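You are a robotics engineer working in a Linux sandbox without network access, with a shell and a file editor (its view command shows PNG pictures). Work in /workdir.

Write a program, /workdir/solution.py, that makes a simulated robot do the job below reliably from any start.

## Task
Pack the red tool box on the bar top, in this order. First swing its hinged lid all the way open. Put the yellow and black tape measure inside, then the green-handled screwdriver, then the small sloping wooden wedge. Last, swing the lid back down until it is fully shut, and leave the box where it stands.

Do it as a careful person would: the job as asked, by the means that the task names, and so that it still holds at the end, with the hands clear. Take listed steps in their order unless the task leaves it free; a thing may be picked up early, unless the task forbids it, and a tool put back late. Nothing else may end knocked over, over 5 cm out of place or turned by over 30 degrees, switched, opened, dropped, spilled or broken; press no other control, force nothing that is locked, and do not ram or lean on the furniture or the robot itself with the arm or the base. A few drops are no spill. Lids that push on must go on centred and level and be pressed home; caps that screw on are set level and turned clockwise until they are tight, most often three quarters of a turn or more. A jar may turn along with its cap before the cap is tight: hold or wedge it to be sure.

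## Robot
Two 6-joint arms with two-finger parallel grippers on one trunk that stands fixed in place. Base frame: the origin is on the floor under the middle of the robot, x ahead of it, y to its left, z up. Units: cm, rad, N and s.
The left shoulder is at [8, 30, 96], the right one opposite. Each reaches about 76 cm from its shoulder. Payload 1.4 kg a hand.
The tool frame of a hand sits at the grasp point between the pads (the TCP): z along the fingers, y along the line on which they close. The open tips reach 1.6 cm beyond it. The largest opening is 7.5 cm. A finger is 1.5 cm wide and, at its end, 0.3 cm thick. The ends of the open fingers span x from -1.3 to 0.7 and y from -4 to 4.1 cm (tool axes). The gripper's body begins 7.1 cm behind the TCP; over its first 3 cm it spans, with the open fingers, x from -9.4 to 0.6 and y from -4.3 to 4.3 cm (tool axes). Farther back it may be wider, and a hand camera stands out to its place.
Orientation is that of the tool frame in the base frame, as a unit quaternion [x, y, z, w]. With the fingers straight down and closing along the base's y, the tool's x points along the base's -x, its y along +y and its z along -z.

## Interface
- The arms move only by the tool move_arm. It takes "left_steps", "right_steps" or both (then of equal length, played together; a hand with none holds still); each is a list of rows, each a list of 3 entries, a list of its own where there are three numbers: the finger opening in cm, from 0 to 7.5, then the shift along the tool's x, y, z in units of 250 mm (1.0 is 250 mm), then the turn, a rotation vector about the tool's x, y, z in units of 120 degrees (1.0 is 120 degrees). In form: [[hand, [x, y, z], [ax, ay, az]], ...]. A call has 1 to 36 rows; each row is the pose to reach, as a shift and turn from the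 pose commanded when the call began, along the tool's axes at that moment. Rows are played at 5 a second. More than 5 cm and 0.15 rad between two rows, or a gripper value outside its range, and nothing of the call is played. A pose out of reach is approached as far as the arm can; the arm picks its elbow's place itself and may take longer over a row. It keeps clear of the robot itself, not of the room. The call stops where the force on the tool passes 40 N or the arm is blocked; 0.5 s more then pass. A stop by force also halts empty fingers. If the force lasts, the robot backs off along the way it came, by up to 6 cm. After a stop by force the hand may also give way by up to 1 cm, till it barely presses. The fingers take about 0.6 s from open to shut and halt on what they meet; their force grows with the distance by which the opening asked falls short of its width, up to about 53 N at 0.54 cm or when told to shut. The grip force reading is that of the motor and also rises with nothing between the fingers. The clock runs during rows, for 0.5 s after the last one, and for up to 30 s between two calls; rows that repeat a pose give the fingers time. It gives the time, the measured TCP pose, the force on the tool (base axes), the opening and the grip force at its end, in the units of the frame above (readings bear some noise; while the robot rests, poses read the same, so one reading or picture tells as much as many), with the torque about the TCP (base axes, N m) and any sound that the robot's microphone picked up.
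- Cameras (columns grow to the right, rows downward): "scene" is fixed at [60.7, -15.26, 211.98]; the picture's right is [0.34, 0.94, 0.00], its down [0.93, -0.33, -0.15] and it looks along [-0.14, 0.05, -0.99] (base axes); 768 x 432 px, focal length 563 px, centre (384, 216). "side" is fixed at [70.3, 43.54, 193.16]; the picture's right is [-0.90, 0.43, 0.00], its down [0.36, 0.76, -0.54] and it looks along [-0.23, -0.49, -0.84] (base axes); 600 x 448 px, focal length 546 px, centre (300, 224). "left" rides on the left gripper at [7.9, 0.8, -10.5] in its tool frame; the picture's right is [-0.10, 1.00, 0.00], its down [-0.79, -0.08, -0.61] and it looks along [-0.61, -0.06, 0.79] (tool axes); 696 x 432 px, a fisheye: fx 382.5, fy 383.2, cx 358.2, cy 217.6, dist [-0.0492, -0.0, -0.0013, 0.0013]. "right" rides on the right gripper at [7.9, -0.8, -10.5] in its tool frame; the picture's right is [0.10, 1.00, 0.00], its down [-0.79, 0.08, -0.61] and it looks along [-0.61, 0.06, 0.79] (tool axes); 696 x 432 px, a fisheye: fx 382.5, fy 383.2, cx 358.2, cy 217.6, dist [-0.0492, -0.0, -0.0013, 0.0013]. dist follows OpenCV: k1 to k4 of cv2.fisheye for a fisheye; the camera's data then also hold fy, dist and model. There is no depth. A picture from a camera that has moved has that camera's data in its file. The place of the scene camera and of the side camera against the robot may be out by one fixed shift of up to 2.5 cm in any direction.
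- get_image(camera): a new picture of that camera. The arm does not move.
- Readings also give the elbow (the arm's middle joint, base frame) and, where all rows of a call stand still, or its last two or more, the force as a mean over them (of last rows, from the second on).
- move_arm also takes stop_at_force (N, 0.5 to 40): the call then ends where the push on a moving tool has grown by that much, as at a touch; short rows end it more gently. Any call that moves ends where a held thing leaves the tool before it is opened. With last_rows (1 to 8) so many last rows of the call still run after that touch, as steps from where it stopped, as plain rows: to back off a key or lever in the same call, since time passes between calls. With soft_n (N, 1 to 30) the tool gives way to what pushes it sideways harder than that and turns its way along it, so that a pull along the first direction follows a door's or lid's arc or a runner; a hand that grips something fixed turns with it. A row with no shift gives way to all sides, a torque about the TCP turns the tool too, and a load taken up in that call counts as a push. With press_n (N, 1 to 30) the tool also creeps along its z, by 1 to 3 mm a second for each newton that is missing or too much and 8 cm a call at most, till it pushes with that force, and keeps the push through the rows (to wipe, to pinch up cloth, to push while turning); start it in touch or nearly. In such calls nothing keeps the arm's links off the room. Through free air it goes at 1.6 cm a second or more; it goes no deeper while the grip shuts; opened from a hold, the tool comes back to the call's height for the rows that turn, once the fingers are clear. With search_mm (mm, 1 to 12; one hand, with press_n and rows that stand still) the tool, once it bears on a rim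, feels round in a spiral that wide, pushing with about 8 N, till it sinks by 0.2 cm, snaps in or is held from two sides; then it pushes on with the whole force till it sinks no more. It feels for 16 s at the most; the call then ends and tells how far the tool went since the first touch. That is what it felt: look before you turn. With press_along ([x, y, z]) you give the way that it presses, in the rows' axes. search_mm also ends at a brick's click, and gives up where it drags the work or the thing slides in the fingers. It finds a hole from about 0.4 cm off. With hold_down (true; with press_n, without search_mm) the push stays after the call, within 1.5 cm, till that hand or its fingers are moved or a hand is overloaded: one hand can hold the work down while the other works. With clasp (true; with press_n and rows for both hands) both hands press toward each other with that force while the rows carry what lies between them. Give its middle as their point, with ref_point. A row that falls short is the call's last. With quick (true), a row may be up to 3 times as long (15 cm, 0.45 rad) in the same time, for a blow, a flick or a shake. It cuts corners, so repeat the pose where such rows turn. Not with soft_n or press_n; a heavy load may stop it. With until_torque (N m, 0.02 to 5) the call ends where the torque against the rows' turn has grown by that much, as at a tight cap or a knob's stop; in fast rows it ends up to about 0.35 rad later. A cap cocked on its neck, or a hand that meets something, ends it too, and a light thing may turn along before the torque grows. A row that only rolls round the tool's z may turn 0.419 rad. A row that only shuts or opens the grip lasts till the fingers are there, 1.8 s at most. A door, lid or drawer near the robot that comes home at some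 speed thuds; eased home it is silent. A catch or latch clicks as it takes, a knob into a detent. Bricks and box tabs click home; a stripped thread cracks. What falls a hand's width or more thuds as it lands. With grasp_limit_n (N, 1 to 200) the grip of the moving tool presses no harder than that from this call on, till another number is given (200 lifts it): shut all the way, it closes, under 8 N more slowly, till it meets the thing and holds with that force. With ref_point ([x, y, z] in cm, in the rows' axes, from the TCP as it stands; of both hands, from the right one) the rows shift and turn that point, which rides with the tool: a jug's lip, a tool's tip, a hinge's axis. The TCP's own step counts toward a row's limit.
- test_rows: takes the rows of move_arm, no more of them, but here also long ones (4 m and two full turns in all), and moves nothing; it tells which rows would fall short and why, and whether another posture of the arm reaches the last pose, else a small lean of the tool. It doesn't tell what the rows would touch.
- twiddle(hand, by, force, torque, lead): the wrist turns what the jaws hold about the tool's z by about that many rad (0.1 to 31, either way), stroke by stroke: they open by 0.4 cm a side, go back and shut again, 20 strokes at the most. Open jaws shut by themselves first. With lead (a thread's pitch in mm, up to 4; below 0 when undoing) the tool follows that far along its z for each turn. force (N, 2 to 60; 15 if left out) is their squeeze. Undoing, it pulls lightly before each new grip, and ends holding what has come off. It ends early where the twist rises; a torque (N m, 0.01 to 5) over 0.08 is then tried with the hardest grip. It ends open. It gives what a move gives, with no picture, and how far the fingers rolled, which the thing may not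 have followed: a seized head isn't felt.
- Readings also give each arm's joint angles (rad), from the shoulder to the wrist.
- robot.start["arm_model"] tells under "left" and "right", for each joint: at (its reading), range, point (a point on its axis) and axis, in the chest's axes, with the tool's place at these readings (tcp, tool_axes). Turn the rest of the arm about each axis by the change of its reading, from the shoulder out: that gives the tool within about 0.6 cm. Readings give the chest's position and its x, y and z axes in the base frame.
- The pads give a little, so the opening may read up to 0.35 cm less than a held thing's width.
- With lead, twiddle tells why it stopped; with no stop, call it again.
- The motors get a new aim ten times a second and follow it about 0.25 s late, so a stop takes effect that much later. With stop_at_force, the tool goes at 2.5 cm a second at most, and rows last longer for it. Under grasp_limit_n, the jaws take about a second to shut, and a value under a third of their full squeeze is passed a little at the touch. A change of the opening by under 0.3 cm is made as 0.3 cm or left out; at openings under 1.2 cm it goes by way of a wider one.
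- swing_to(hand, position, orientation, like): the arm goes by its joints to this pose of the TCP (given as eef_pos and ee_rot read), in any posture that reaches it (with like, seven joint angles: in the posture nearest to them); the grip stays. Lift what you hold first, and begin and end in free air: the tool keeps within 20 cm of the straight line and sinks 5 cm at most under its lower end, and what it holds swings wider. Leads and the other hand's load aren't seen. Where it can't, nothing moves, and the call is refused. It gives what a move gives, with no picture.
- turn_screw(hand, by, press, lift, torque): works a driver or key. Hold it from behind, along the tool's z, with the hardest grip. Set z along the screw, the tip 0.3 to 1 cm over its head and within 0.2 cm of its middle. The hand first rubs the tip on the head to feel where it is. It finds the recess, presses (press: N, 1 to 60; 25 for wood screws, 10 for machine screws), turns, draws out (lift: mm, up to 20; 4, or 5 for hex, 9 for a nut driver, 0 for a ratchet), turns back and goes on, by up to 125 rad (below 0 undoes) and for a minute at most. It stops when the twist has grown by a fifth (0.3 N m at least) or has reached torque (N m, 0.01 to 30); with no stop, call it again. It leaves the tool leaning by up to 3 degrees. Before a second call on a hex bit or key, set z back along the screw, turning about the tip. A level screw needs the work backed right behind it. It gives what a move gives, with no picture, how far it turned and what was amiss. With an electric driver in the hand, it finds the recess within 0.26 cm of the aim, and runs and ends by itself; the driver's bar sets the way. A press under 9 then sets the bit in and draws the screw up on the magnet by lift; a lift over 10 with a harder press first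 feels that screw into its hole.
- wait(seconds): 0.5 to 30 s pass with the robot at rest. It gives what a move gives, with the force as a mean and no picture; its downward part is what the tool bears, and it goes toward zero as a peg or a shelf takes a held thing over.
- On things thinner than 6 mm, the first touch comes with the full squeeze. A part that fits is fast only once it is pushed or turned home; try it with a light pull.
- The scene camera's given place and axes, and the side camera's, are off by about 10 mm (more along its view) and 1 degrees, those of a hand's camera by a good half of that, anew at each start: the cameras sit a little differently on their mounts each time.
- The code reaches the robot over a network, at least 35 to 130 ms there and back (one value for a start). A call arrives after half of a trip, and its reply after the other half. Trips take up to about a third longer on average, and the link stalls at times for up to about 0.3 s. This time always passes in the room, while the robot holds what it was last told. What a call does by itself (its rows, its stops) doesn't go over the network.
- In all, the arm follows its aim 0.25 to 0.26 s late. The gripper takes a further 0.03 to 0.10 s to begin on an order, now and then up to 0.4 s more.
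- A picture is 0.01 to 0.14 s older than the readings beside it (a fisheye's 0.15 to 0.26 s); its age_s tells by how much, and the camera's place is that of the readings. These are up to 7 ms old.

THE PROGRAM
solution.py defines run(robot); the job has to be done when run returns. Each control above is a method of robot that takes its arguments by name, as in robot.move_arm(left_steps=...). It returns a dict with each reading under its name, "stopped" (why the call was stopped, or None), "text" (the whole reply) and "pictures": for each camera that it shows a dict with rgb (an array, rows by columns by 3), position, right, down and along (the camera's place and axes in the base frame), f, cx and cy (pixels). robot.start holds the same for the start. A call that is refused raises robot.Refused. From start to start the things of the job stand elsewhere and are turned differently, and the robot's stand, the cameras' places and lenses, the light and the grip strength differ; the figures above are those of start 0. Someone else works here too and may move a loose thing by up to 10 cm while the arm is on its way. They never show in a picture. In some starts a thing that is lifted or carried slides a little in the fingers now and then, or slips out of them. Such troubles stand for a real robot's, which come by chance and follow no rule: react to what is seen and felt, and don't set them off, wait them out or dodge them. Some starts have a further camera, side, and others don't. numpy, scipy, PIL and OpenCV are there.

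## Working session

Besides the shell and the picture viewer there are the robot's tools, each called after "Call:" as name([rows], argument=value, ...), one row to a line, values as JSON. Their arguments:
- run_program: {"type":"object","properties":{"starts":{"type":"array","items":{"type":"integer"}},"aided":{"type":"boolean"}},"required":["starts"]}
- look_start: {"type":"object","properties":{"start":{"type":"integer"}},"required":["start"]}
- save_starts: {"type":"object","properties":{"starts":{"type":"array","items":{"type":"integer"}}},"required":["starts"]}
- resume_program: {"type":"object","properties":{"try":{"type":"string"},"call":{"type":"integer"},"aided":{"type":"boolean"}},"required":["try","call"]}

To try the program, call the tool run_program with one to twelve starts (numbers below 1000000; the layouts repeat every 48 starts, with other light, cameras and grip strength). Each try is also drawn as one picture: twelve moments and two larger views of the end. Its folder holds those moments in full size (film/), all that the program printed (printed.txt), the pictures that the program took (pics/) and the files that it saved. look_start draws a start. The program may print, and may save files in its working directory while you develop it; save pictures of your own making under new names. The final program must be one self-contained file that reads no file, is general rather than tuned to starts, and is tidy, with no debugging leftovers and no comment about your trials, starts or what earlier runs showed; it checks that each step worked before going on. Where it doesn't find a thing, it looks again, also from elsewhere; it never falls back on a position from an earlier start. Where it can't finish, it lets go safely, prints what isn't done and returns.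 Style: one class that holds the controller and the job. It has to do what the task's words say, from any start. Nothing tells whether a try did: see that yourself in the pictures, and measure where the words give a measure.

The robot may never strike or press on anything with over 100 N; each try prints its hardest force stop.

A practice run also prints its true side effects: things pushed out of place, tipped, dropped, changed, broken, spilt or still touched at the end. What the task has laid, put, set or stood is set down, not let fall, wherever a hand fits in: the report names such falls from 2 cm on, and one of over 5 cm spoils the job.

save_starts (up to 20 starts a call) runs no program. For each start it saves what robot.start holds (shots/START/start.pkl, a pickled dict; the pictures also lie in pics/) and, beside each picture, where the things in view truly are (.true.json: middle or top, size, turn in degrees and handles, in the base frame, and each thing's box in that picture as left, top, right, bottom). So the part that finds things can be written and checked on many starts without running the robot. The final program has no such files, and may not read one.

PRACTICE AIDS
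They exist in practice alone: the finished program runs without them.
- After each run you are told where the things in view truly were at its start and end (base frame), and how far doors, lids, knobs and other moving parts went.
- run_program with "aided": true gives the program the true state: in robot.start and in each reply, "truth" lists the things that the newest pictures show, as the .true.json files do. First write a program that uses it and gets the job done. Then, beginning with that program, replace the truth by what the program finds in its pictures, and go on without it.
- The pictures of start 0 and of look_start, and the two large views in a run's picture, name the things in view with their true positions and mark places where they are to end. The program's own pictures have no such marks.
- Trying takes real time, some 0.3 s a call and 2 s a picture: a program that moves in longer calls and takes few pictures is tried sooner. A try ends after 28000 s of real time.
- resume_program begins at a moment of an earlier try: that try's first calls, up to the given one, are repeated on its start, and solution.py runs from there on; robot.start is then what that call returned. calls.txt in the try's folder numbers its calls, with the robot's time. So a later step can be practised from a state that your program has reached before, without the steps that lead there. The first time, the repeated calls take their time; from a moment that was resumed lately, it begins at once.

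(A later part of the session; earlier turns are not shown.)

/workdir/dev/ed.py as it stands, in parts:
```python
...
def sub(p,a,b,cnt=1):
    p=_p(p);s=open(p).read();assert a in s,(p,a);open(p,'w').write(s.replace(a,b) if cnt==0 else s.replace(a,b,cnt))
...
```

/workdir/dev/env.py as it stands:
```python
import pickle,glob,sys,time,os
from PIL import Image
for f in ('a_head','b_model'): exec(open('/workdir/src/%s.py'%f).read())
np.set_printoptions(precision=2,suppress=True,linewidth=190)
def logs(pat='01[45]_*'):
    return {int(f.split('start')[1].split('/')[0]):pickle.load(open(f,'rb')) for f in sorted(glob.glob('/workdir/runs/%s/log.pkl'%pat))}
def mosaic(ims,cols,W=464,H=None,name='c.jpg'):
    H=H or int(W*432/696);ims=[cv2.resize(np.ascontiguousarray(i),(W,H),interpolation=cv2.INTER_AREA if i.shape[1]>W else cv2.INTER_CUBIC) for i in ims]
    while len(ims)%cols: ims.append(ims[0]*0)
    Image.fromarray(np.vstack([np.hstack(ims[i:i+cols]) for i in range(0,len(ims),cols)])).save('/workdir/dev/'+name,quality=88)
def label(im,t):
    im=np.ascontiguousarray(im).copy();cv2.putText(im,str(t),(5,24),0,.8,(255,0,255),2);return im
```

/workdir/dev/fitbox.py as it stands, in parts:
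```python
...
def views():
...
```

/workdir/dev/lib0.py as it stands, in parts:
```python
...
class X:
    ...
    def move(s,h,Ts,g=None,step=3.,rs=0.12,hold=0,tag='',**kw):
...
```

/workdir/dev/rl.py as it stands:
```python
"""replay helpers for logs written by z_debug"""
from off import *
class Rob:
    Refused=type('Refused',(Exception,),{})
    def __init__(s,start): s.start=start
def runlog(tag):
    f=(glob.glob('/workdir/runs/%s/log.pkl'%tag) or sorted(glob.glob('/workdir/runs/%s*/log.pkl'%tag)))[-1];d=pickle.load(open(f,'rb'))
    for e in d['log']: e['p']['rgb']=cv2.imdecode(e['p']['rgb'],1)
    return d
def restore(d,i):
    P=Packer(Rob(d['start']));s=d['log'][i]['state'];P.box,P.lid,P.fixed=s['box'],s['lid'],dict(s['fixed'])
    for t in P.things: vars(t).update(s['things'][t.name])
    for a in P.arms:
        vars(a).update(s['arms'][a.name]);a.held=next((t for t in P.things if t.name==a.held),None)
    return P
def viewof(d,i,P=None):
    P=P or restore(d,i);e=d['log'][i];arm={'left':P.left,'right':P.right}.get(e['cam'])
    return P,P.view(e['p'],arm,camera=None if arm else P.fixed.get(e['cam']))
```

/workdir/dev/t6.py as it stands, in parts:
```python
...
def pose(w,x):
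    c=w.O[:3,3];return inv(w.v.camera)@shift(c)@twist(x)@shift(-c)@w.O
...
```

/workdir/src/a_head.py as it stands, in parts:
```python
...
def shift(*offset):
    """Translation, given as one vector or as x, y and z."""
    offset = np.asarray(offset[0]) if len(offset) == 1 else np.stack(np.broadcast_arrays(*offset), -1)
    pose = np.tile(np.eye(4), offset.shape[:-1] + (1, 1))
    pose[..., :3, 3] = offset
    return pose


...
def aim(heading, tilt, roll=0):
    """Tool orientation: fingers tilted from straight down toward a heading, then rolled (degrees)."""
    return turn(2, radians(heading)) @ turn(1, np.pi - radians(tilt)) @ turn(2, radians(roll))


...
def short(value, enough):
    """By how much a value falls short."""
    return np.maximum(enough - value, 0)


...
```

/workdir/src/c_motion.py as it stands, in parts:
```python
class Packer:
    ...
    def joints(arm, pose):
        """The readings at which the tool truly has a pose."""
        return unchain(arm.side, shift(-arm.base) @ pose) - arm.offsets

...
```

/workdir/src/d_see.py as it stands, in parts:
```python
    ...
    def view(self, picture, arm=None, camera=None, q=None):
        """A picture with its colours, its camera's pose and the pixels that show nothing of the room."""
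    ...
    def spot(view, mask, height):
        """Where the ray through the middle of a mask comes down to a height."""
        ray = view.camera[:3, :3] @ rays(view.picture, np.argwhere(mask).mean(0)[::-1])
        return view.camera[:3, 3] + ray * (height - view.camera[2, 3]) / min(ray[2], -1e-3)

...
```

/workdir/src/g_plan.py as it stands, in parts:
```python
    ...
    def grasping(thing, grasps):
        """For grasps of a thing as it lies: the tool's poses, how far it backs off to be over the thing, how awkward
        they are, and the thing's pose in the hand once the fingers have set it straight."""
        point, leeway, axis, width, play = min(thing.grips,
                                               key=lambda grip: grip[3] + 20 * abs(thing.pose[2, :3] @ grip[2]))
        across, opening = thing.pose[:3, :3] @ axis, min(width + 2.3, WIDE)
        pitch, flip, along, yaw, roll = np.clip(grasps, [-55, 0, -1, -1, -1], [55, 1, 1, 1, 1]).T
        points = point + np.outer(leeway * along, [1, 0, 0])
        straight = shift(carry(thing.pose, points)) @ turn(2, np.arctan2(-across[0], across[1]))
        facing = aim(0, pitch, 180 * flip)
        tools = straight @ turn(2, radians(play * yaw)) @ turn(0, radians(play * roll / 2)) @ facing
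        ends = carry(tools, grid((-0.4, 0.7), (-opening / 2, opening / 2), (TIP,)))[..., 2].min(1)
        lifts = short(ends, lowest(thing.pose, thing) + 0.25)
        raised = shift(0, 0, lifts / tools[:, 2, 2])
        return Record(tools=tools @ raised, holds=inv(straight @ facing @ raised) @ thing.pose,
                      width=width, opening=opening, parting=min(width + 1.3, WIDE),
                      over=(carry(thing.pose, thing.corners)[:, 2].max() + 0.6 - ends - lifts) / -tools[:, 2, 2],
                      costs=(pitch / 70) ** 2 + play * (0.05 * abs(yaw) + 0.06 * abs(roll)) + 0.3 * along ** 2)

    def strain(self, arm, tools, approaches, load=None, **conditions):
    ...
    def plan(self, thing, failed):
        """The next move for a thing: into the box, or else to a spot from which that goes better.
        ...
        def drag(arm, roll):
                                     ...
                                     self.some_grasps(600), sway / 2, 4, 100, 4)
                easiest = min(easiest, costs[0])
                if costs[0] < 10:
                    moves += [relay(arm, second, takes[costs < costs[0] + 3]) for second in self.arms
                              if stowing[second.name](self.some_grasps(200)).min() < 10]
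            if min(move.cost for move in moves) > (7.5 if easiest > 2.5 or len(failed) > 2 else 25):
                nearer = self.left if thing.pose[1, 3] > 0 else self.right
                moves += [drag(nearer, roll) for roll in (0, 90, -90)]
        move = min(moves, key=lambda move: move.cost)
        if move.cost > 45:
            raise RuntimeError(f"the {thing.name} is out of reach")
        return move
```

```bash
cd /workdir && cat src/c_motion.py src/d_see.py | head -c 29500
```

```text
class Packer:
    """Controls both arms and does the job."""

    def __init__(self, robot):
        self.robot = robot
        self.random = np.random.default_rng(0)
        self.left, self.right = self.arms = [self.new_arm("left", -1), self.new_arm("right", 1)]
        self.note(robot.start)
        for arm in self.arms:
            arm.lens = robot.start["pictures"][arm.name]
            arm.mount = arm.stated_mount = inv(self.tool(arm)) @ camera_pose(arm.lens)
        self.box = None          # its pose
        self.home = None         # its pose before it was touched
        self.lid = 0.0           # degrees by which it is open
        self.deeper = 0.0        # how much farther than it looks the fingertip has to go under the lid's lip
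        self.things = [new_tape(), new_screwdriver(), new_wedge()]
        self.fixed = {name: None for name in robot.start["pictures"] if name not in ("left", "right")}

    @staticmethod
    def new_arm(name, side):
        """An arm's state; offsets and base are by how much its joints and its shoulder are off their readings."""
        return Record(name=name, side=side, offsets=np.zeros(6), base=np.zeros(3), opening=WIDE, held=None,
                      force=np.zeros(3), views=[], brightest=0)

    # ------------------------------------------------------------ where the arms are

    def note(self, reply):
        """Takes over the readings of a reply."""
        for arm in self.arms:
            arm.q = np.delete(reply[arm.name + "_joint angles"], 2)
            arm.width = reply[arm.name + "_gripper_width"]

    @staticmethod
    def links(arm, q):
        """The true frames of an arm's links at these readings."""
        return [shift(arm.base) @ frame for frame in chain(arm.side, q + arm.offsets)]

    def tool(self, arm, q=None):
        """The tool's true pose, now or at other readings."""
        return self.links(arm, arm.q if q is None else q)[3]

    @staticmethod
    def joints(arm, pose):
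        """The readings at which the tool truly has a pose."""
        return unchain(arm.side, shift(-arm.base) @ pose) - arm.offsets

    @staticmethod
    def slack(arm, q):
        """How far joint angles are from the ends of their ranges; negative if they are beyond.

        The elbow's last part counts for less, as it gains little reach."""
        room = np.minimum(q + np.minimum(arm.offsets, 0) - FREE_LOW, FREE_HIGH - q - np.maximum(arm.offsets, 0))
        return np.minimum(room.min(-1), np.maximum(0.42 * (q[..., 2] - FREE_LOW[2]), 0))

    def blocks(self, arm):
        """What an arm has to keep clear of, as (name, pose, half sizes)."""
        other = self.right if arm is self.left else self.left
        frames = self.links(other, other.q)
        blocks = [("trunk", shift(-2, 0, 130), (5, 5, 45))]
        for link, balls in arm_balls(other.opening):
            blocks.append(("arm", *bound(frames[link], balls + [0, 0, 0, 1.5])))
        if self.box is not None:
            blocks += [("box", self.box @ shift(middle), half) for middle, half in WALLS]
            blocks += [("lid", self.box @ swung(self.lid) @ shift(middle), half) for middle, half in LID_BLOCKS]
        for thing in self.things:
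            if thing.pose is not None and thing is not arm.held:
                blocks += [("packed" if thing.packed else thing.name, thing.pose @ shift(middle), half)
                           for middle, half in thing.blocks + thing.spare]
        return blocks

    def room(self, arm, q, opening=None, load=None, touch=(), ignore=()):
        """Clearances at a stack of joint angles: of everything, and of fingertips and load from the top alone.

        load is a thing with its poses in the hand; the fingers may meet the blocks named in touch."""
        frames = self.links(arm, q)
        parts = arm_balls(arm.opening if opening is None else opening)
        if load or arm.held:
            thing, in_hand = load or (arm.held, arm.held.in_hand)
            frames.append(frames[3] @ in_hand)
            parts.append((4, thing.balls))
        starts = np.cumsum([0] + [len(balls) for _, balls in parts])
        hand, fingers, ends = starts[3], starts[6], starts[7]
        points = np.concatenate([carry(frames[link], balls[:, :3]) for link, balls in parts], 1)
        radii = np.concatenate([balls[:, 3] for _, balls in parts])
        heights = points[..., 2] - radii - TOP
        own = distance(points[:, hand:], frames[0] @ shift(0, 0, 8), (4, 4.5, 20)) - radii[hand:]
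        clear = np.minimum(heights[:, :ends].min(1), own.min(1))
        middles, spans = points.mean(0), radii + norm(points - points.mean(0), axis=-1).max(0)
        for name, pose, half in self.blocks(arm):
            near = (distance(middles, pose, half) - spans < 6) & (name not in ignore)
            near[fingers:] &= name not in touch
            if near.any():
                gaps = (distance(points[:, near], pose, half) - radii[near]).min(1)
                clear = np.minimum(clear, 1 + 2 * gaps if name == "packed" else gaps)
        return np.minimum(clear, 6), heights[:, ends:].min(1)

    # ------------------------------------------------------------ moving

    def restart(self, arm):
        """Makes the pose where the arm is its commanded one, so that rows count from a known pose."""
        pose = chain(arm.side, np.clip(arm.q, LOWEST + 0.02, HIGHEST - 0.02))[3]
        try:
            self.note(self.robot.swing_to(hand=arm.name, position=pose[:3, 3].tolist(),
                                          orientation=Rotation.from_matrix(pose[:3, :3]).as_quat().tolist(),
                                          like=np.insert(arm.q, 2, 0).tolist()))
        except self.robot.Refused:
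            pass
        arm.sent, arm.goal, arm.command = pose, arm.q, unchain(arm.side, pose)
        arm.bias, arm.way = np.zeros(6), np.zeros(6)

    def play(self, arm, path, pace=4.0, forces=None, rest=1):
        """Moves through a list of joint angles, by at most pace cm a row; tells whether nothing stopped it.

        The commands lead the angles by the joints' friction, by the sag learned so far, and by their give under
        the forces that the TCP is to bear; the last of these forces is kept up afterwards."""
        path = np.atleast_2d(path)
        forces = np.broadcast_to(arm.force if forces is None else forces, (len(path), 3))
        places = self.tool(arm, path[:, None] + 1e-4 * np.eye(7)[:, 1:])[..., :3, 3]
        loads = np.einsum("njk,nk->nj", places[:, 1:] - places[:, :1], forces) / 1e-4 / STIFFNESS
        arm.force = forces[-1]
        leads = []
        for before, after in zip(np.vstack([arm.goal, path[:-1]]), path):
            arm.way = np.where(abs(after - before) > 1e-3, np.sign(after - before), arm.way)
            leads.append(FRICTION * arm.way)
        commands = np.vstack([arm.command, np.clip(path + leads + arm.bias + loads, LOWEST + 0.01, HIGHEST - 0.01)])
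        commands[:, 2] = np.maximum(commands[:, 2], 0.35)
        fine = np.vstack([commands[0]] + [np.linspace(a, b, 2 + int(abs(b - a).max() / 0.03))[1:]
                                          for a, b in zip(commands, commands[1:])])
        poses = chain(arm.side, fine)[3]
        steps = untwist(inv(poses[:-1]) @ poses[1:])
        efforts = np.r_[0, np.cumsum(np.max([norm(steps[:, :3], axis=1) / pace + 1e-9,
                                             norm(steps[:, 3:], axis=1) / min(0.135, 0.05 * pace),
                                             abs(np.diff(fine, axis=0)).max(1) / 0.15], 0))]
        count = int(np.ceil(efforts[-1]))
        speeds = np.minimum(1, 0.4 * np.minimum(np.arange(count + 2) + 1, count + 2 - np.arange(count + 2)))
        marks = np.cumsum(speeds if count > 1 else [1.0])
        rows = np.stack([np.interp(marks / marks[-1] * efforts[-1], efforts, joint) for joint in fine.T], -1)
        poses = chain(arm.side, np.vstack([rows] + [rows[-1]] * rest))[3]
        for chunk in np.array_split(poses, int(np.ceil(len(poses) / 36))):
            steps = untwist(inv(arm.sent) @ chunk)
            reply = self.robot.move_arm(**{arm.name + "_steps": [
                [float(arm.opening), (step[:3] / 25).tolist(), (step[3:] / radians(120)).tolist()] for step in steps]})
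            self.note(reply)
            arm.sent = chunk[-1]
            if reply["stopped"] or any("out of reach" in key for key in reply):
                self.restart(arm)
                return False
        arm.goal, arm.command = path[-1], commands[-1]
        return True

    def settle(self, arm, within=0.2, tries=5):
        """Corrects the command until the TCP is within so many cm (along each tool axis) of its goal."""
        for _ in range(tries):
            miss = untwist(inv(self.tool(arm)) @ self.tool(arm, arm.goal))
            if (abs(miss[:3]) < within).all() and norm(miss[3:]) < 0.03:
                return True
            error = arm.goal - arm.q
            error[abs(error) < [0.0012, 0.002, 0.002, 0.003, 0.003, 0.005]] = 0
            arm.bias = np.clip(arm.bias + np.where(error * arm.way < 0, 0.4, 0.9) * error, -MOST_BIAS, MOST_BIAS)
            arm.way = np.where(error == 0, arm.way, np.sign(error))
            if not self.play(arm, arm.goal, rest=0):
                break
        return False

    def grip(self, arm, opening, gently=False):
        """Sets the fingers' opening, in two steps if gently."""
        for step in [(arm.width + opening) / 2, opening] if gently and abs(opening - arm.width) > 0.85 else [opening]:
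            arm.opening = step
            self.play(arm, arm.goal, rest=3)

    def line(self, arm, first, last):
        """Joint angles along the straight way between two poses, or None if the arm can't follow it."""
        step = untwist(inv(first) @ last)
        q = self.joints(arm, between(first, last, 1 + int(norm(step[:3]) + 12 * norm(step[3:]))))
        return q if self.slack(arm, q).min() > -0.04 else None

    def slide(self, arm, pose, pace=1.5, forces=None):
        """Goes straight to a pose; tells whether it got there."""
        path = self.line(arm, self.tool(arm, arm.goal), pose)
        return path is not None and self.play(arm, path, pace, forces)

    def shaft(self, arm, pose, rise, opening):
        """Joint angles that lead from a pose up by so many cm, at first in the fingers' plane; or None."""
        shares = np.linspace(0, 1, 11)[:, None]

        def ways(values):
            bends = (values[:, None, :6] * shares + values[:, None, 6:] * shares ** 2).reshape(-1, 6)
            bends[:, 2] = np.tile(rise * shares[:, 0], len(values))
            return shift(pose[:3, 3]) @ twist(bends) @ shift(-pose[:3, 3]) @ pose

        def rate(values):
            poses = ways(values)
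            q = self.joints(arm, poses)
            clear, heights = self.room(arm, q, opening)
            aside = untwist(inv(pose) @ poses).reshape(len(values), -1, 6)[:, int(np.ceil(25 / rise))]
            costs = self.tightness(self.slack(arm, q), clear, heights - min(heights[0], 0)).reshape(len(values), -1)
            return (costs.mean(1) + costs.max(1) + norm(aside * [0.1, 2, 0, 6, 1, 6], axis=1)
                    + 0.1 * norm(values / spread, axis=1))

        spread = np.tile([2, 2, 1, 0.1, 0.1, 0.1], 2) * rise / 8
        samples = spread * self.random.normal(size=(300, 12)) * np.linspace(0, 1.5, 300)[:, None]
        q = self.joints(arm, ways(climb(self.random, rate, samples, 0.6 * spread, 14, 4)[0][:1]))
        clear = self.room(arm, q, opening)[0]
        return q if self.slack(arm, q).min() > -0.03 and clear.min() > min(0.6, clear[0] - 0.2) else None

    def rise(self, arm, height, forces=None):
        """Takes the hand up from where it is; tells whether it got there."""
        path = self.shaft(arm, self.tool(arm, arm.goal), height, arm.width)
        return path is not None and self.play(arm, path, 1.2, forces, rest=2)

    @staticmethod
    def tightness(slack, clear, heights):
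        """A cost for having little to spare in the joints' ranges and in room; it soars where they fail."""
        return (5 * short(slack, 0.12) + 0.4 * short(clear, 2.8) ** 2
                + 150 * short(slack, 0.02) + 10 * short(clear, 1) + 10 * short(heights, -0.3))

    def route(self, arm, goal, margin=3.5):
        """A smooth way to the goal's joint angles that keeps clear of everything, or None.

        What is held stays low and over the bar top."""
        def clearance(q):
            return np.minimum(*self.room(arm, q))

        def ways(bends, count):
            knots = np.linspace(arm.goal, goal, 5) + np.pad(bends.reshape(-1, 3, 6), ((0, 0), (1, 1), (0, 0)))
            return curves(np.clip(knots, np.minimum(FREE_LOW + 0.1, straight.min(0)),
                                  np.maximum(FREE_HIGH - 0.1, straight.max(0))), count)

        def rate(bends):
            paths = ways(bends, 30)
            clear, places = clearance(paths.reshape(-1, 6)).reshape(len(paths), -1), self.tool(arm, paths)[..., :3, 3]
            strides = norm(np.diff(places, axis=1), axis=-1) + 10 * norm(np.diff(paths, axis=1), axis=-1)
            strain = short(clear, margin) ** 2 + 1000 * short(clear, needed + 0.3)
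            if arm.held:
                strain += short(places[..., 0], self.edge() + 5) + 0.03 * (places[..., 2] - TOP)
            return (strides * (1 + strain[:, 1:] + strain[:, :-1])).sum(1)

        straight = np.linspace(arm.goal, goal, 60)
        ends = clearance(straight[[0, -1]]).min()
        needed = min(2.0, 0.7 * ends, ends - 0.3)
        if not arm.held and clearance(straight).min() > min(margin, ends - 0.05):
            return straight
        for boldness in (0.5, 0.8, 1.1):
            samples = self.random.normal(size=(400, 18)) * np.linspace(0, boldness, 400)[:, None]
            for path in ways(climb(self.random, rate, samples, 0.3, 18, 4)[0], 100):
                if clearance(path).min() > needed:
                    return path
        return None

    def travel(self, arm, goal, margin=3.5):
        """Goes to joint angles, round what is in the way; tells whether it got there."""
        path = self.route(arm, goal, margin) if self.slack(arm, goal) > -0.04 else None
        return path is not None and self.play(arm, path, 2.5 if arm.held else 4.0, rest=2)

    def park(self, arm):
        """Draws the arm back to its side, from where its camera overlooks that part of the top."""
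        goal = self.joints(arm, shift(29, -35 * arm.side, 111) @ aim(0, 27))
        if abs(goal - arm.goal).max() > 0.1:
            self.travel(arm, goal)
            arm.bias = np.zeros(6)
        if arm.opening < WIDE:
            self.grip(arm, WIDE)

    def edge(self):
        """The top reaches at least as near to the robot as the box that stands on it."""
        return carry(self.box, BODY.corners)[:, 0].min()

    def viewpoints(self, arm, points, reach, margin=3.5, steep=20):
        """Joint angles from which the hand's camera sees points from about that far, with their merits."""
        count = 4000
        middle = points.mean(0)
        bearing = np.degrees(np.arctan2(middle[1] + 30 * arm.side, middle[0] - 6))
        heading, dip, roll = self.random.uniform([bearing - 60, steep, -80], [bearing + 60, 85, 80], (count, 3)).T
        cameras = (shift(middle) @ aim(heading, 90 - dip, roll + 90) @ turn(0, -0.25)
                   @ shift(self.random.uniform(0.8, 1.25, (count, 1)) * reach * [0, np.sin(0.25), -np.cos(0.25)]))
        q = self.joints(arm, cameras @ inv(arm.mount))
        possible = self.slack(arm, q) > 0.05
        if possible.any():
            possible[possible] = np.minimum(*self.room(arm, q[possible])) > margin
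        q, cameras = q[possible], cameras[possible]
        return q, cameras, ~sample(swell(self.blind(arm), 12), project(arm.lens, carry(inv(cameras), points)))

    @staticmethod
    def blind(arm):
        """The pixels of a hand's camera that show nothing of the room: fingers, gripper and borders."""
        mask = np.ones(arm.lens["rgb"].shape[:2], bool)
        mask[3:-70, 3:-3] = False
        mask |= rays(arm.lens, np.indices(mask.shape)[::-1].transpose(1, 2, 0))[..., 2] < np.cos(1.0)
        for way in (1, -1):
            for part in FINGER:
                mask |= paint(arm.lens, part, inv(arm.mount) @ np.diag([1.0, way, 1, 1]) @ shift(0, arm.width / 2, 0))
        return mask

    # ------------------------------------------------------------ seeing

    def look(self, arm):
        """A new view from a hand's camera."""
        return self.view(self.robot.get_image(camera=arm.name)["pictures"][arm.name], arm)

    def view(self, picture, arm=None, camera=None, q=None):
        """A picture with its colours, its camera's pose and the pixels that show nothing of the room."""
        view = Record(picture=picture, arm=arm, masks=colours(picture), hidden=np.ones(picture["rgb"].shape[:2], bool),
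                      camera=camera_pose(picture) if camera is None else camera, box_parts=None)
        view.hidden[4:-4, 4:-4] = False
        if arm:
            view.q = arm.q if q is None else q
            view.camera, view.hidden = self.tool(arm, view.q) @ arm.mount, swell(self.blind(arm), 7)
            if arm.width > WIDE - 0.05 and not arm.held:
                grey = cv2.GaussianBlur(picture["rgb"].astype("f4").mean(2), (0, 0), 0.8)
                arm.brightest = np.maximum(arm.brightest, grey)
        return view

    def fixed_views(self):
        """New views from the cameras that stand in the room."""
        for name, camera in self.fixed.items():
            yield self.view(self.robot.get_image(camera=name)["pictures"][name], camera=camera)

    @staticmethod
    def spot(view, mask, height):
        """Where the ray through the middle of a mask comes down to a height."""
        ray = view.camera[:3, :3] @ rays(view.picture, np.argwhere(mask).mean(0)[::-1])
        return view.camera[:3, 3] + ray * (height - view.camera[2, 3]) / min(ray[2], -1e-3)

    @staticmethod
    def box_parts(view):
        """The borders of lid and body that a view shows."""
        if view.box_parts is None:
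            lid = filled(np.any([np.zeros_like(view.hidden)] + blobs(view.masks.lid, 400), 0))
            dark = opened(view.masks.dark, 5)
            dark = np.any([lid] + [blob for blob in blobs(dark | lid, 400) if (blob & lid).any()], 0)
            view.lid = lid & ~view.hidden
            view.box_parts = [([LID], outline(view.picture, lid, view.hidden)),
                              ([BODY], outline(view.picture, dark, view.hidden | swell(lid, 4), 400))]
        return view.box_parts

    def match_box(self, view, box, lid, loose, tilt=0.007):
        """Fits box and lid to a view, from a guess that may be off by about loose cm and tilt rad."""
        def place(values):
            body = inv(view.camera) @ box @ twist(values[..., :6])
            return [body @ swung(lid + values[..., 6]), body]

        parts = self.box_parts(view)
        spread = np.array([loose, loose, 60 * tilt, tilt, tilt, 0.03 * loose, 0.01 if lid == 0 else 5])
        values = fit(place, spread, parts, 15 + 5 * loose, 16)[0]
        poses = place(values)
        drawn = paint(view.picture, LID, poses[0]) & ~view.hidden
        cover = (drawn & view.lid).sum() / (drawn.sum() + (view.lid & ~drawn & swell(drawn, 30)).sum() + 1)
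        counts, angle = [len(border.rays) for _, border in parts], lid + values[6]
        sound = counts[0] > 40 and (abs(values) < 4 * spread).all() and -2.5 < angle < FULLY_OPEN + 4
        return Record(box=box @ twist(values[:6]), lid=angle, cover=cover,
                      score=sound * agreement(parts[:1], poses, 2.5),
                      support=sound * cover ** 4 * agreement(parts, poses, 2.5) * sum(counts))

    def find_box(self, views):
        """Searches views for the shut box, whose lip is on the side toward the robot; tells whether they agree."""
        guesses = []
        for view in views:
            for blob in blobs(view.masks.lid, 1500)[:1]:
                start = level(shift(self.spot(view, blob, TOP + 15)))
                found = [self.match_box(view, start @ turn(2, yaw), 0, 8, 0.03) for yaw in np.arange(0.2, np.pi, 0.4)]
                guesses += [level(match.box) for match in sorted(found, key=lambda match: -match.support)[:2]]
        most = 0
        for box in guesses:
            found = [self.match_box(view, box, 0, 2.5, 0.035) for view in views]
            good = [match.box for match in found if match.score > 0.5]
            if len(good) > 1 and sum(match.support for match in found) > most:
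                most, self.box = sum(match.support for match in found), level(np.mean(good, 0))
        if most and self.box[0, 1] > 0:
            self.box = self.box @ turn(2, np.pi)
        return most > 0

    def follow_box(self, view, lids=(), looses=(0.7,)):
        """Corrects the box's pose and the lid's angle by a view; tells whether it showed them.

        The lid may also be about at one of the angles given, and the box off by about so many cm."""
        best = max((self.match_box(view, level(self.box), lid, loose) for lid in (self.lid, *lids) for loose in looses),
                   key=lambda match: match.support * match.score * (1.3 if abs(match.lid - self.lid) < 8 else 1))
        found = best.score > 0.35 and best.cover > 0.8
        if found:
            self.box, self.lid = best.box, best.lid
        return found

    def bearing(self, view):
        """A camera's pose in the frame of the shut box, with the root of its firmness; None if it isn't clear."""
        start, parts, found = inv(view.camera) @ self.box, self.box_parts(view), []
        askew = [(np.r_[0, 0, 0, way, 0], 30) for way in grid((-0.05, 0.05), (-0.05, 0.05))]
        for first, coarse in [(np.zeros(6), 12)] + askew:
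            values, firmness = fit(lambda values: [twist(values) @ start] * 2, [2, 2, 2, 0.06, 0.06, 0.06],
                                   parts, coarse, 20, first)
            pose = twist(values) @ start
            found.append((agreement(parts, [pose] * 2, 1.5), pose, firmness))
        _, pose, firmness = max(found, key=lambda entry: entry[0])
        if agreement(parts[:1], [pose]) < 0.5 or len(parts[0][1].rays) < 50:
            return None
        spread = inv(firmness + np.diag([0.01] * 3 + [10] * 3)) + np.diag([0.07] * 3 + [0.003] * 3) ** 2
        return Record(q=view.q, camera=inv(pose), root=np.linalg.cholesky(inv(spread)).T)

    def calibrate(self):
        """Fits the box's pose and each arm's joint offsets, base shift and camera mount to the views of the box.

        The open fingers stay dark in all of a hand's pictures; their tips show how its camera sits."""
        corners = np.array([[0.55, -WIDE / 2, TIP], [0.55, WIDE / 2, TIP]])
        tips = [fingertips(arm.brightest, project(arm.lens, carry(inv(arm.stated_mount), corners)))
                for arm in self.arms]
        spread = np.r_[0.02, 0.02, 0.02, 0.04, 0.04, 0.08, 0.8, 0.8, 1.0, [0.5] * 3, [0.013] * 3]
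        box = self.box = level(self.box)
        bearings = [list(filter(None, [self.bearing(self.view(view.picture, arm, q=view.q)) for view in arm.views]))
                    for arm in self.arms]

        def errors(values):
            self.box = shift(*values[:2], 0) @ box @ turn(2, values[2])
            found = [values[:3] / [20, 20, 1]]
            for arm, own, pixels, views in zip(self.arms, values[3:].reshape(2, -1), tips, bearings):
                arm.offsets, arm.base, arm.mount = own[:6], own[6:9], arm.stated_mount @ twist(own[9:])
                drawn = project(arm.lens, carry(inv(arm.mount), corners))
                found += [own / spread, np.nan_to_num(pixels - drawn).ravel() / 0.4]
                if views:
                    cameras = self.tool(arm, np.array([seen.q for seen in views])) @ arm.mount
                    misses = untwist(inv(cameras) @ self.box @ [seen.camera for seen in views])
                    found += [seen.root @ miss for seen, miss in zip(views, misses)]
            return np.concatenate(found)

        scales = np.r_[1, 1, 0.03, spread, spread]
        errors(least_squares(errors, 0 * scales, loss="soft_l1", f_scale=2, x_scale=scales).x)
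        return [len(views) for views in bearings]

    def evidence(self, view, thing, blob, far):
        """What a view shows of a thing about a blob of its colour so far away: rays with their colours, and borders."""
        around = swell(blob, int(5 * view.picture["f"] / far)) & ~view.hidden
        pixels = self.random.permutation(np.argwhere(around))[:6000]
        border = outline(view.picture, blob, view.hidden)
        found = Record(rays=rays(view.picture, pixels[:, ::-1]), bright=blob[tuple(pixels.T)],
                       parts=[(thing.bright, border)])
        found.box = np.max([nearness(CUBE, inv(view.camera) @ pose @ np.diag([*half, 1]), found.rays)
                            for name, pose, half in self.blocks(self.left) if name in ("box", "lid")], 0)
        lines = cv2.morphologyEx(view.picture["rgb"][..., 0], cv2.MORPH_BLACKHAT, np.ones((15, 15))) > 35
        found.lines = np.where(view.hidden | swell(blob, 3), 0, swell(lines, 2) - 0.5)
        if thing.dark:
            around &= ~swell(paint(view.picture, BODY, inv(view.camera) @ self.box), 8)
            whole = ~swell(~swell(view.masks.dark & ~view.hidden | blob, 2), 2)
            whole = np.any([blob] + [part for part in blobs(whole & swell(around, 4), 80) if (part & blob).any()], 0)
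            found.plain, found.whole = around[tuple(pixels.T)], whole[tuple(pixels.T)]
            found.parts += [(thing.dark[1:], Record(rays=border.rays, normals=-border.normals, focal=border.focal)),
                            (thing.dark[:1] + thing.bright[1:], outline(view.picture, whole, swell(~around, 2)))]
        return found

    @staticmethod
    def overlap(thing, poses, found, count=None):
        """How well a thing at a stack of poses in the camera's frame covers its colours on so many rays (0 to 1)."""
        bright, dark = [np.max([nearness(body, poses, found.rays[:count]) for body in bodies], 0) if bodies else 0
                        for bodies in (thing.bright, thing.dark)]
        pairs = [(bright > np.maximum(dark, found.box[:count]), found.bright[:count], 2)]
        if thing.dark:
            pairs.append((bright + dark > 0, found.whole[:count], found.plain[:count]))
        both, either = [sum((join(drawn, seen) * weight).sum(-1) for drawn, seen, weight in pairs)
                        for join in (np.logical_and, np.logical_or)]
        return both / (either + 1)

    def match_thing(self, view, thing, found, pivot, body, samples, spread):
        """Lays a thing on the evidence by moving the pivot in which it has a pose; gives its pose and a score."""
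        matches = []
        pivot = inv(view.camera) @ pivot
        for rough in climb(self.random, lambda values: -self.overlap(thing, pivot @ twist(values) @ body, found, 800),
                           samples, spread * (spread > 0.15), 10, brood=8)[0]:
            frame = pivot @ twist(rough)
            fine = fit(lambda values: [frame @ twist(values) @ body] * 3, spread, found.parts, 7, 9)[0]
            pose = frame @ twist(fine) @ body
            shown = paint(view.picture, thing.bright[0], pose, 100)
            shown = (shown[100:-100, 100:-100] & ~view.hidden).sum() / (shown.sum() + 1)
            score = 0.7 * self.overlap(thing, pose, found) + 0.3 * agreement(found.parts[-1:], [pose], 1.5)
            if thing.spike is not None:
                score += 0.2 * sample(found.lines, project(view.picture, carry(pose, thing.spike))).mean()
            matches.append((view.camera @ pose, score - 0.4 * short(shown, 0.9)))
        return max(matches, key=lambda match: match[1])

    def match_near(self, view, thing, mask, pose):
        """Fits a thing at rest to that part of a view where it is expected; gives its pose and a score."""
        far = norm((pose - view.camera)[:3, 3])
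        expected = paint(view.picture, solid(thing.corners), inv(view.camera) @ pose)
        near = swell(expected, int(2 * view.picture["f"] / far))
        if (mask & near).sum() < 60:
            return pose, 0
        view, pivot = Record(**{**vars(view), "hidden": view.hidden | ~near}), shift(pose[:3, 3])
        body = min((level(pose @ inv(rest)) @ rest for rest in thing.rests),
                   key=lambda upright: norm((upright - pose)[2, :3]))
        body[:3, 3] = 0
        return self.match_thing(view, thing, self.evidence(view, thing, mask & near, far), pivot, body,
                                np.outer([0, -0.2, 0.2], np.eye(6)[5]), np.array([1, 1, 0.4, 0.012, 0.012, 0.16]))

    def match_anywhere(self, view, thing, mask, rest):
        """Fits a thing that lies in a given way to each likely patch of its colour; gives poses and scores."""
        middle = thing.bright[0].corners.mean(0)
        for blob in blobs(swell(mask, 5 if thing.dark else 1), 80):
            spot = self.spot(view, blob & mask, TOP + carry(rest, middle)[2] - lowest(rest, thing))
            far = norm(spot - view.camera[:3, 3])
            if (0.1 < (blob & mask).sum() * (far / view.picture["f"]) ** 2 / thing.area < 1.7
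                    and self.edge() - 5 < spot[0] < 100 and abs(spot[1]) < 90):
                pose, score = self.match_thing(view, thing, self.evidence(view, thing, blob & mask, far), shift(spot),
                   
```

```bash
cd /workdir && cat src/c_motion.py src/d_see.py | tail -c +29501; cat dev/off.py; cd dev; OMP_NUM_THREADS=1 python t46.py; ls ../runs | tail -40
```

```text
                            rest @ shift(-middle), np.outer(np.arange(8) * np.pi / 4, np.eye(6)[5]),
                                               np.array([1.5, 1.5, 0.5, 0.012, 0.012, 0.35]))
                known, leeway = (self.box, 45) if thing.pose is None else (thing.pose, 12)
                yield pose, (score - 0.004 * short(leeway, norm((pose - known)[:2, 3]))
                             - 0.05 * (rest is not thing.rests[0]) - 0.1 * short(1.2, abs(lowest(pose, thing) - TOP)))

    def sight(self, view, thing):
        """Corrects the pose of a thing at rest by a view; tells whether it showed.  What is expected passes sooner."""
        mask = getattr(view.masks, thing.colour) & ~view.hidden
        mask = mask if thing.dark else filled(opened(mask, 3))
        matches = [(thing.pose, 0, 0)]
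        for quarter in range(0 if thing.pose is None else 4 if thing.dark else 1):
            guess = thing.pose @ turn(2, quarter * np.pi / 2)
            pose, score = self.match_near(view, thing, mask, guess)
            if apart(thing, guess, pose) > 1:
                pose, score = self.match_near(view, thing, mask, pose)
            trust = np.interp(apart(thing, guess, pose), (1.5, 4), (0.22, 0))
            matches.append((pose, score - 0.05 * (quarter > 0), trust))
            if not 0.3 < score < thing.pass_mark:
                break
        for rest, margin in zip(thing.rests, (0.15, 0.03, 0.03, 0.03, 0.03)):
            if max(score + trust for _, score, trust in matches) < thing.pass_mark + margin:
                matches += [(pose, score, 0) for pose, score in self.match_anywhere(view, thing, mask, rest)]
        passed = [(pose, score + trust / 3) for pose, score, trust in matches if score + trust > thing.pass_mark]
        if passed:
            thing.pose = max(passed, key=lambda match: match[1])[0]
        return bool(passed)

    def shows_inside(self, view, thing):
        """Whether a thing's colour shows through the mouth of the box."""
        mouth = paint(view.picture, MOUTH, inv(view.camera) @ self.box) & ~view.hidden
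        for blob in blobs(opened(getattr(view.masks, thing.colour) & mouth, 3), 40)[:1]:
            spot = self.spot(view, blob, TOP + 3)
            return blob.sum() * (norm(spot - view.camera[:3, 3]) / view.picture["f"]) ** 2 > 0.15 * thing.area
        return False

    def inside(self, pose):
        """Whether a thing with this pose is in the box."""
        return bool((abs(carry(inv(self.box), pose[:3, 3])) < [19.5, 10, RIM - 2]).all())

from env import *
exec(''.join(open('/workdir/src/%s.py'%f).read() for f in 'a2_fit a3_colour b_model c_motion d_see e_survey f_lid g_plan h_job'.split()))
class Fake:
    def __init__(s,log):
        s.start={'pictures':{}}
        for e in log[:2]:
            h=e['cam'];s.start['pictures'][h]=e['p'];s.start[h+'_joint angles']=np.insert(e['q'][h],2,0);s.start[h+'_gripper_width']=7.5
def getview(P,e):
    for a in P.arms: a.q=e['q'][a.name];a.width=e['width'][a.name]
    return P.view(e['p'],{'left':P.left,'right':P.right}.get(e['cam']))
def draw(im,p,body,pose,col):
    k=im.shape[1]/p['rgb'].shape[1]
    for a,b in carry(pose,rim(body,pose)):
        cv2.polylines(im,[(((project(p,np.linspace(a,b,12))+.5)*k-.5)*16).astype('i4')],False,col,1,cv2.LINE_AA,4)
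def packer(n,log):
    P=Packer(Fake(log));c=pickle.load(open('/workdir/dev/cal.pkl','rb'))[n];P.box=c['box']
    for a in P.arms: a.offsets,a.base,a.mount=c['arms'][a.name]
    return P
def tint(v):
    im=v.picture['rgb'].copy();m=v.masks
    for k,c in (('lid',(255,0,0)),('dark',(0,0,120)),('green',(0,255,0)),('wood',(255,0,255)),('yellow',(255,255,0))): im[getattr(m,k)]=c
    im[v.hidden]//=2
    return im
NAMES={'tape measure':('tape measure',(0,0,0)),'screwdriver':('cross head screwdriver',(-3.4,0,0)),'wedge':('pine wedge',(1.83,0,-.83))}
def truepose(T,thing):
    k,o=NAMES[thing.name];t=T[k];return shift(t['centre'])@turn(2,radians(t['yaw']))@shift(o)
025_start3002 26 ['bite 0.39 roll 16 tilt 49 w [2.46]']
025_start567891 3 ['bite 0.79 roll  6 tilt 45 w [2.54]']
027_start3002 26 ['bite 0.33 roll 17 tilt 51 w [0.0]', 'bite 0.33 roll 17 tilt 50 w [2.46]', 'bite 1.05 roll  0 tilt 33 w [2.49]']
028_start110010 42 ['bite 0.69 roll  9 tilt 43 w [2.56]']
028_start300003 3 ['bite 0.60 roll 10 tilt 39 w [2.57]']
030_start200374 22 ['bite 0.73 roll  7 tilt  7 w [2.55]', 'bite 1.04 roll  0 tilt 33 w [2.52]']
030_start211034 26 ['bite 0.33 roll 17 tilt 48 w [0.0]', 'bite 0.31 roll 17 tilt 54 w [2.48]']
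025_start456789
025_start5037
025_start567891
025_start6029
025_start678912
026_start4026
027_start3002
027_start345678
027_start4026
027_start456789
027_start678912
027_start789123
028_start100001
028_start110010
028_start200002
028_start300003
028_start400004
028_start500005
028_start600006
028_start700007
028_start800008
028_start900009
029_start10
029_start13
029_start2
029_start5
029_start6
029_start800008
030_start196801
030_start198591
030_start200374
030_start202153
030_start203931
030_start205709
030_start207501
030_start209278
030_start211034
030_start212798
030_start214598
030_start216376
```

```bash
cd /workdir/dev && cat ed.py && cp -r ../src ../old/src_ctx8 && python - <<'E'
from ed import *
sub('g_plan','''        raised = shift(0, 0, lifts / tools[:, 2, 2])
''','''        raised = shift(0, 0, lifts / tools[:, 2, 2])
        bites = straight[:, 2, 3] - ends - lifts - opening / 2 * abs(tools[:, 2, 1])
''')
sub('g_plan','''                      costs=(pitch / 70) ** 2 + play * (0.05 * abs(yaw) + 0.06 * abs(roll)) + 0.3 * along ** 2)
''','''                      costs=((pitch / 70) ** 2 + play * (0.05 * abs(yaw) + 0.06 * abs(roll)) + 0.3 * along ** 2
                             + 25 * short(bites, 0.8)))
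''')
E
cat > t47.py <<'E'
from rl import *
import time
for tag,i in (('030_start211034',33),('027_start3002',None),('028_start300003',None),('028_start110010',None)):
    L=runlog(tag)
    if i is None:
        i=next(k for k,e in enumerate(L['log']) if e['state']['things']['tape measure']['packed'])+1
    for seed in range(3):
        P,v=viewof(L,i);th=P.things[1];P.random=np.random.default_rng(seed)
        for j in range(2,16):
            e=L['log'][j]
            if e['cam'] in('left','right'):
                a=P.left if e['cam']=='left' else P.right;a.views.append(P.view(e['p'],a,q=e['state']['arms'][a.name]['q']))
        for a in P.arms: a.q=a.goal=P.joints(a, shift(29, -35 * a.side, 111) @ aim(0, 27))
        t=time.time();m=P.plan(th,[])
        if m.hold is not None:
            T=m.hold.tools[0];x='roll %.0f tilt %.0f'%(np.degrees(np.arcsin(T[2,1])),np.degrees(np.arccos(-T[2,2])))+(' spot %s'%m.spot[:2,3].round(1) if m.spot is not None else '')
        else: x='move %s'%m.drag.moves[0][:2,3].round(1)
        print(tag,i,th.pose[:3,3].round(1),m.kind,round(m.cost,1),x,round(time.time()-t,1))
E
OMP_NUM_THREADS=1 python t47.py
```

```text
def _p(p): return '/workdir/src/'+p+('' if p.endswith('.py') else '.py')
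def sub(p,a,b,cnt=1):
    p=_p(p);s=open(p).read();assert a in s,(p,a);open(p,'w').write(s.replace(a,b) if cnt==0 else s.replace(a,b,cnt))
def span(p,a,b,new):
    p=_p(p);s=open(p).read();i=s.index(a);j=s.index(b,i) if b else len(s);open(p,'w').write(s[:i]+new+s[j:])
030_start211034 33 [ 73.7 -36.5  90.6] ('direct', 'right') 14.5 roll 14 tilt 51 16.4
030_start211034 33 [ 73.7 -36.5  90.6] ('direct', 'right') 14.7 roll 13 tilt 51 17.0
030_start211034 33 [ 73.7 -36.5  90.6] ('direct', 'right') 14.5 roll 14 tilt 51 17.4
027_start3002 38 [ 73.3 -36.9  91.3] ('direct', 'right') 18.2 roll 11 tilt 53 15.7
027_start3002 38 [ 73.3 -36.9  91.3] ('direct', 'right') 14.5 roll 10 tilt 53 8.9
027_start3002 38 [ 73.3 -36.9  91.3] ('direct', 'right') 21.0 roll 13 tilt 52 9.1
028_start300003 31 [ 70.4 -41.1  91.2] ('direct', 'right') 8.3 roll 6 tilt 39 9.0
028_start300003 31 [ 70.4 -41.1  91.2] ('direct', 'right') 8.4 roll 5 tilt 44 7.9
028_start300003 31 [ 70.4 -41.1  91.2] ('direct', 'right') 8.1 roll 6 tilt 42 7.5
028_start110010 32 [ 45.7 -17.   90.9] ('direct', 'left') 3.9 roll 5 tilt 44 4.4
028_start110010 32 [ 45.7 -17.   90.9] ('direct', 'left') 4.2 roll 5 tilt 44 4.1
028_start110010 32 [ 45.7 -17.   90.9] ('direct', 'left') 4.5 roll 5 tilt 44 9.4
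```

```bash
cd /workdir/dev && cat > t48.py <<'E'
from env import *
src=''.join(open('/workdir/src/%s.py'%f).read() for f in 'a2_fit a3_colour b_model c_motion d_see e_survey f_lid g_plan h_job'.split())
src=src.replace("        move = min(moves, key=lambda move: move.cost)\n","        self.moves=moves;move = min(moves, key=lambda move: move.cost)\n")
exec(src)
exec(open('rl.py').read().replace('from off import *',''))
import time,sys
def desc(m):
    if m.hold is not None:
        T=m.hold.tools[0];x='roll %.0f tilt %.0f'%(np.degrees(np.arcsin(T[2,1])),np.degrees(np.arccos(-T[2,2])))+(' spot %s'%m.spot[:2,3].round(1) if m.spot is not None else '')
    else: x='move %s own %.1f'%(m.drag.moves[0][:2,3].round(1),m.drag.costs[0])
    return '   %s %.1f %s'%(m.kind,m.cost,x)
for tag,i in (('030_start211034',33),('027_start3002',38)):
    L=runlog(tag)
    for seed in range(1):
        P,v=viewof(L,i);th=P.things[1];P.random=np.random.default_rng(seed)
        for j in range(2,16):
            e=L['log'][j]
            if e['cam'] in('left','right'):
                a=P.left if e['cam']=='left' else P.right;a.views.append(P.view(e['p'],a,q=e['state']['arms'][a.name]['q']))
        for a in P.arms: a.q=a.goal=P.joints(a, shift(29, -35 * a.side, 111) @ aim(0, 27))
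        t=time.time();m=P.plan(th,[])
        print(tag,i,th.pose[:3,3].round(1),np.degrees(np.arctan2(th.pose[1,0],th.pose[0,0])).round(),'box',P.box[:2,3].round(1),np.degrees(np.arctan2(P.box[1,0],P.box[0,0])).round(),round(time.time()-t,1))
        for m in P.moves: print(desc(m))
E
OMP_NUM_THREADS=1 python t48.py; ls ../runs/030_start211034 ../runs/030_start211034/pics | head -30
```

```text
030_start211034 33 [ 73.7 -36.5  90.6] -33.0 box [67.8 -9.2] 28.0 16.5
   ('direct', 'left') 327.6 roll 17 tilt 57
   ('direct', 'right') 14.5 roll 14 tilt 51
   ('drag', 'right', 0) 53.2 move [-19.9 -10.9] own 48.8
   ('drag', 'right', 90) 29.6 move [-18.7   2. ] own 22.7
   ('drag', 'right', -90) 26.5 move [-19.3   3.6] own 21.4
027_start3002 38 [ 73.3 -36.9  91.3] -33.0 box [67.6 -9.2] 28.0 14.9
   ('direct', 'left') 326.9 roll 17 tilt 57
   ('direct', 'right') 18.2 roll 11 tilt 53
   ('drag', 'right', 0) 56.4 move [-14.1 -15.1] own 48.3
   ('drag', 'right', 90) 33.0 move [-18.9   3.4] own 22.0
   ('drag', 'right', -90) 32.5 move [-20.    3.4] own 22.1
../runs/030_start211034:
calls.txt
film
film.png
log.pkl
pics
printed.txt
solution.py
trace.txt

../runs/030_start211034/pics:
000_left.json
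000_left.png
000_right.json
000_right.png
000_scene.json
000_scene.png
000_side.json
000_side.png
007_left.json
007_left.png
010_right.json
010_right.png
011_scene.json
011_scene.png
012_side.json
012_side.png
015_left.json
015_left.png
017_right.json
```

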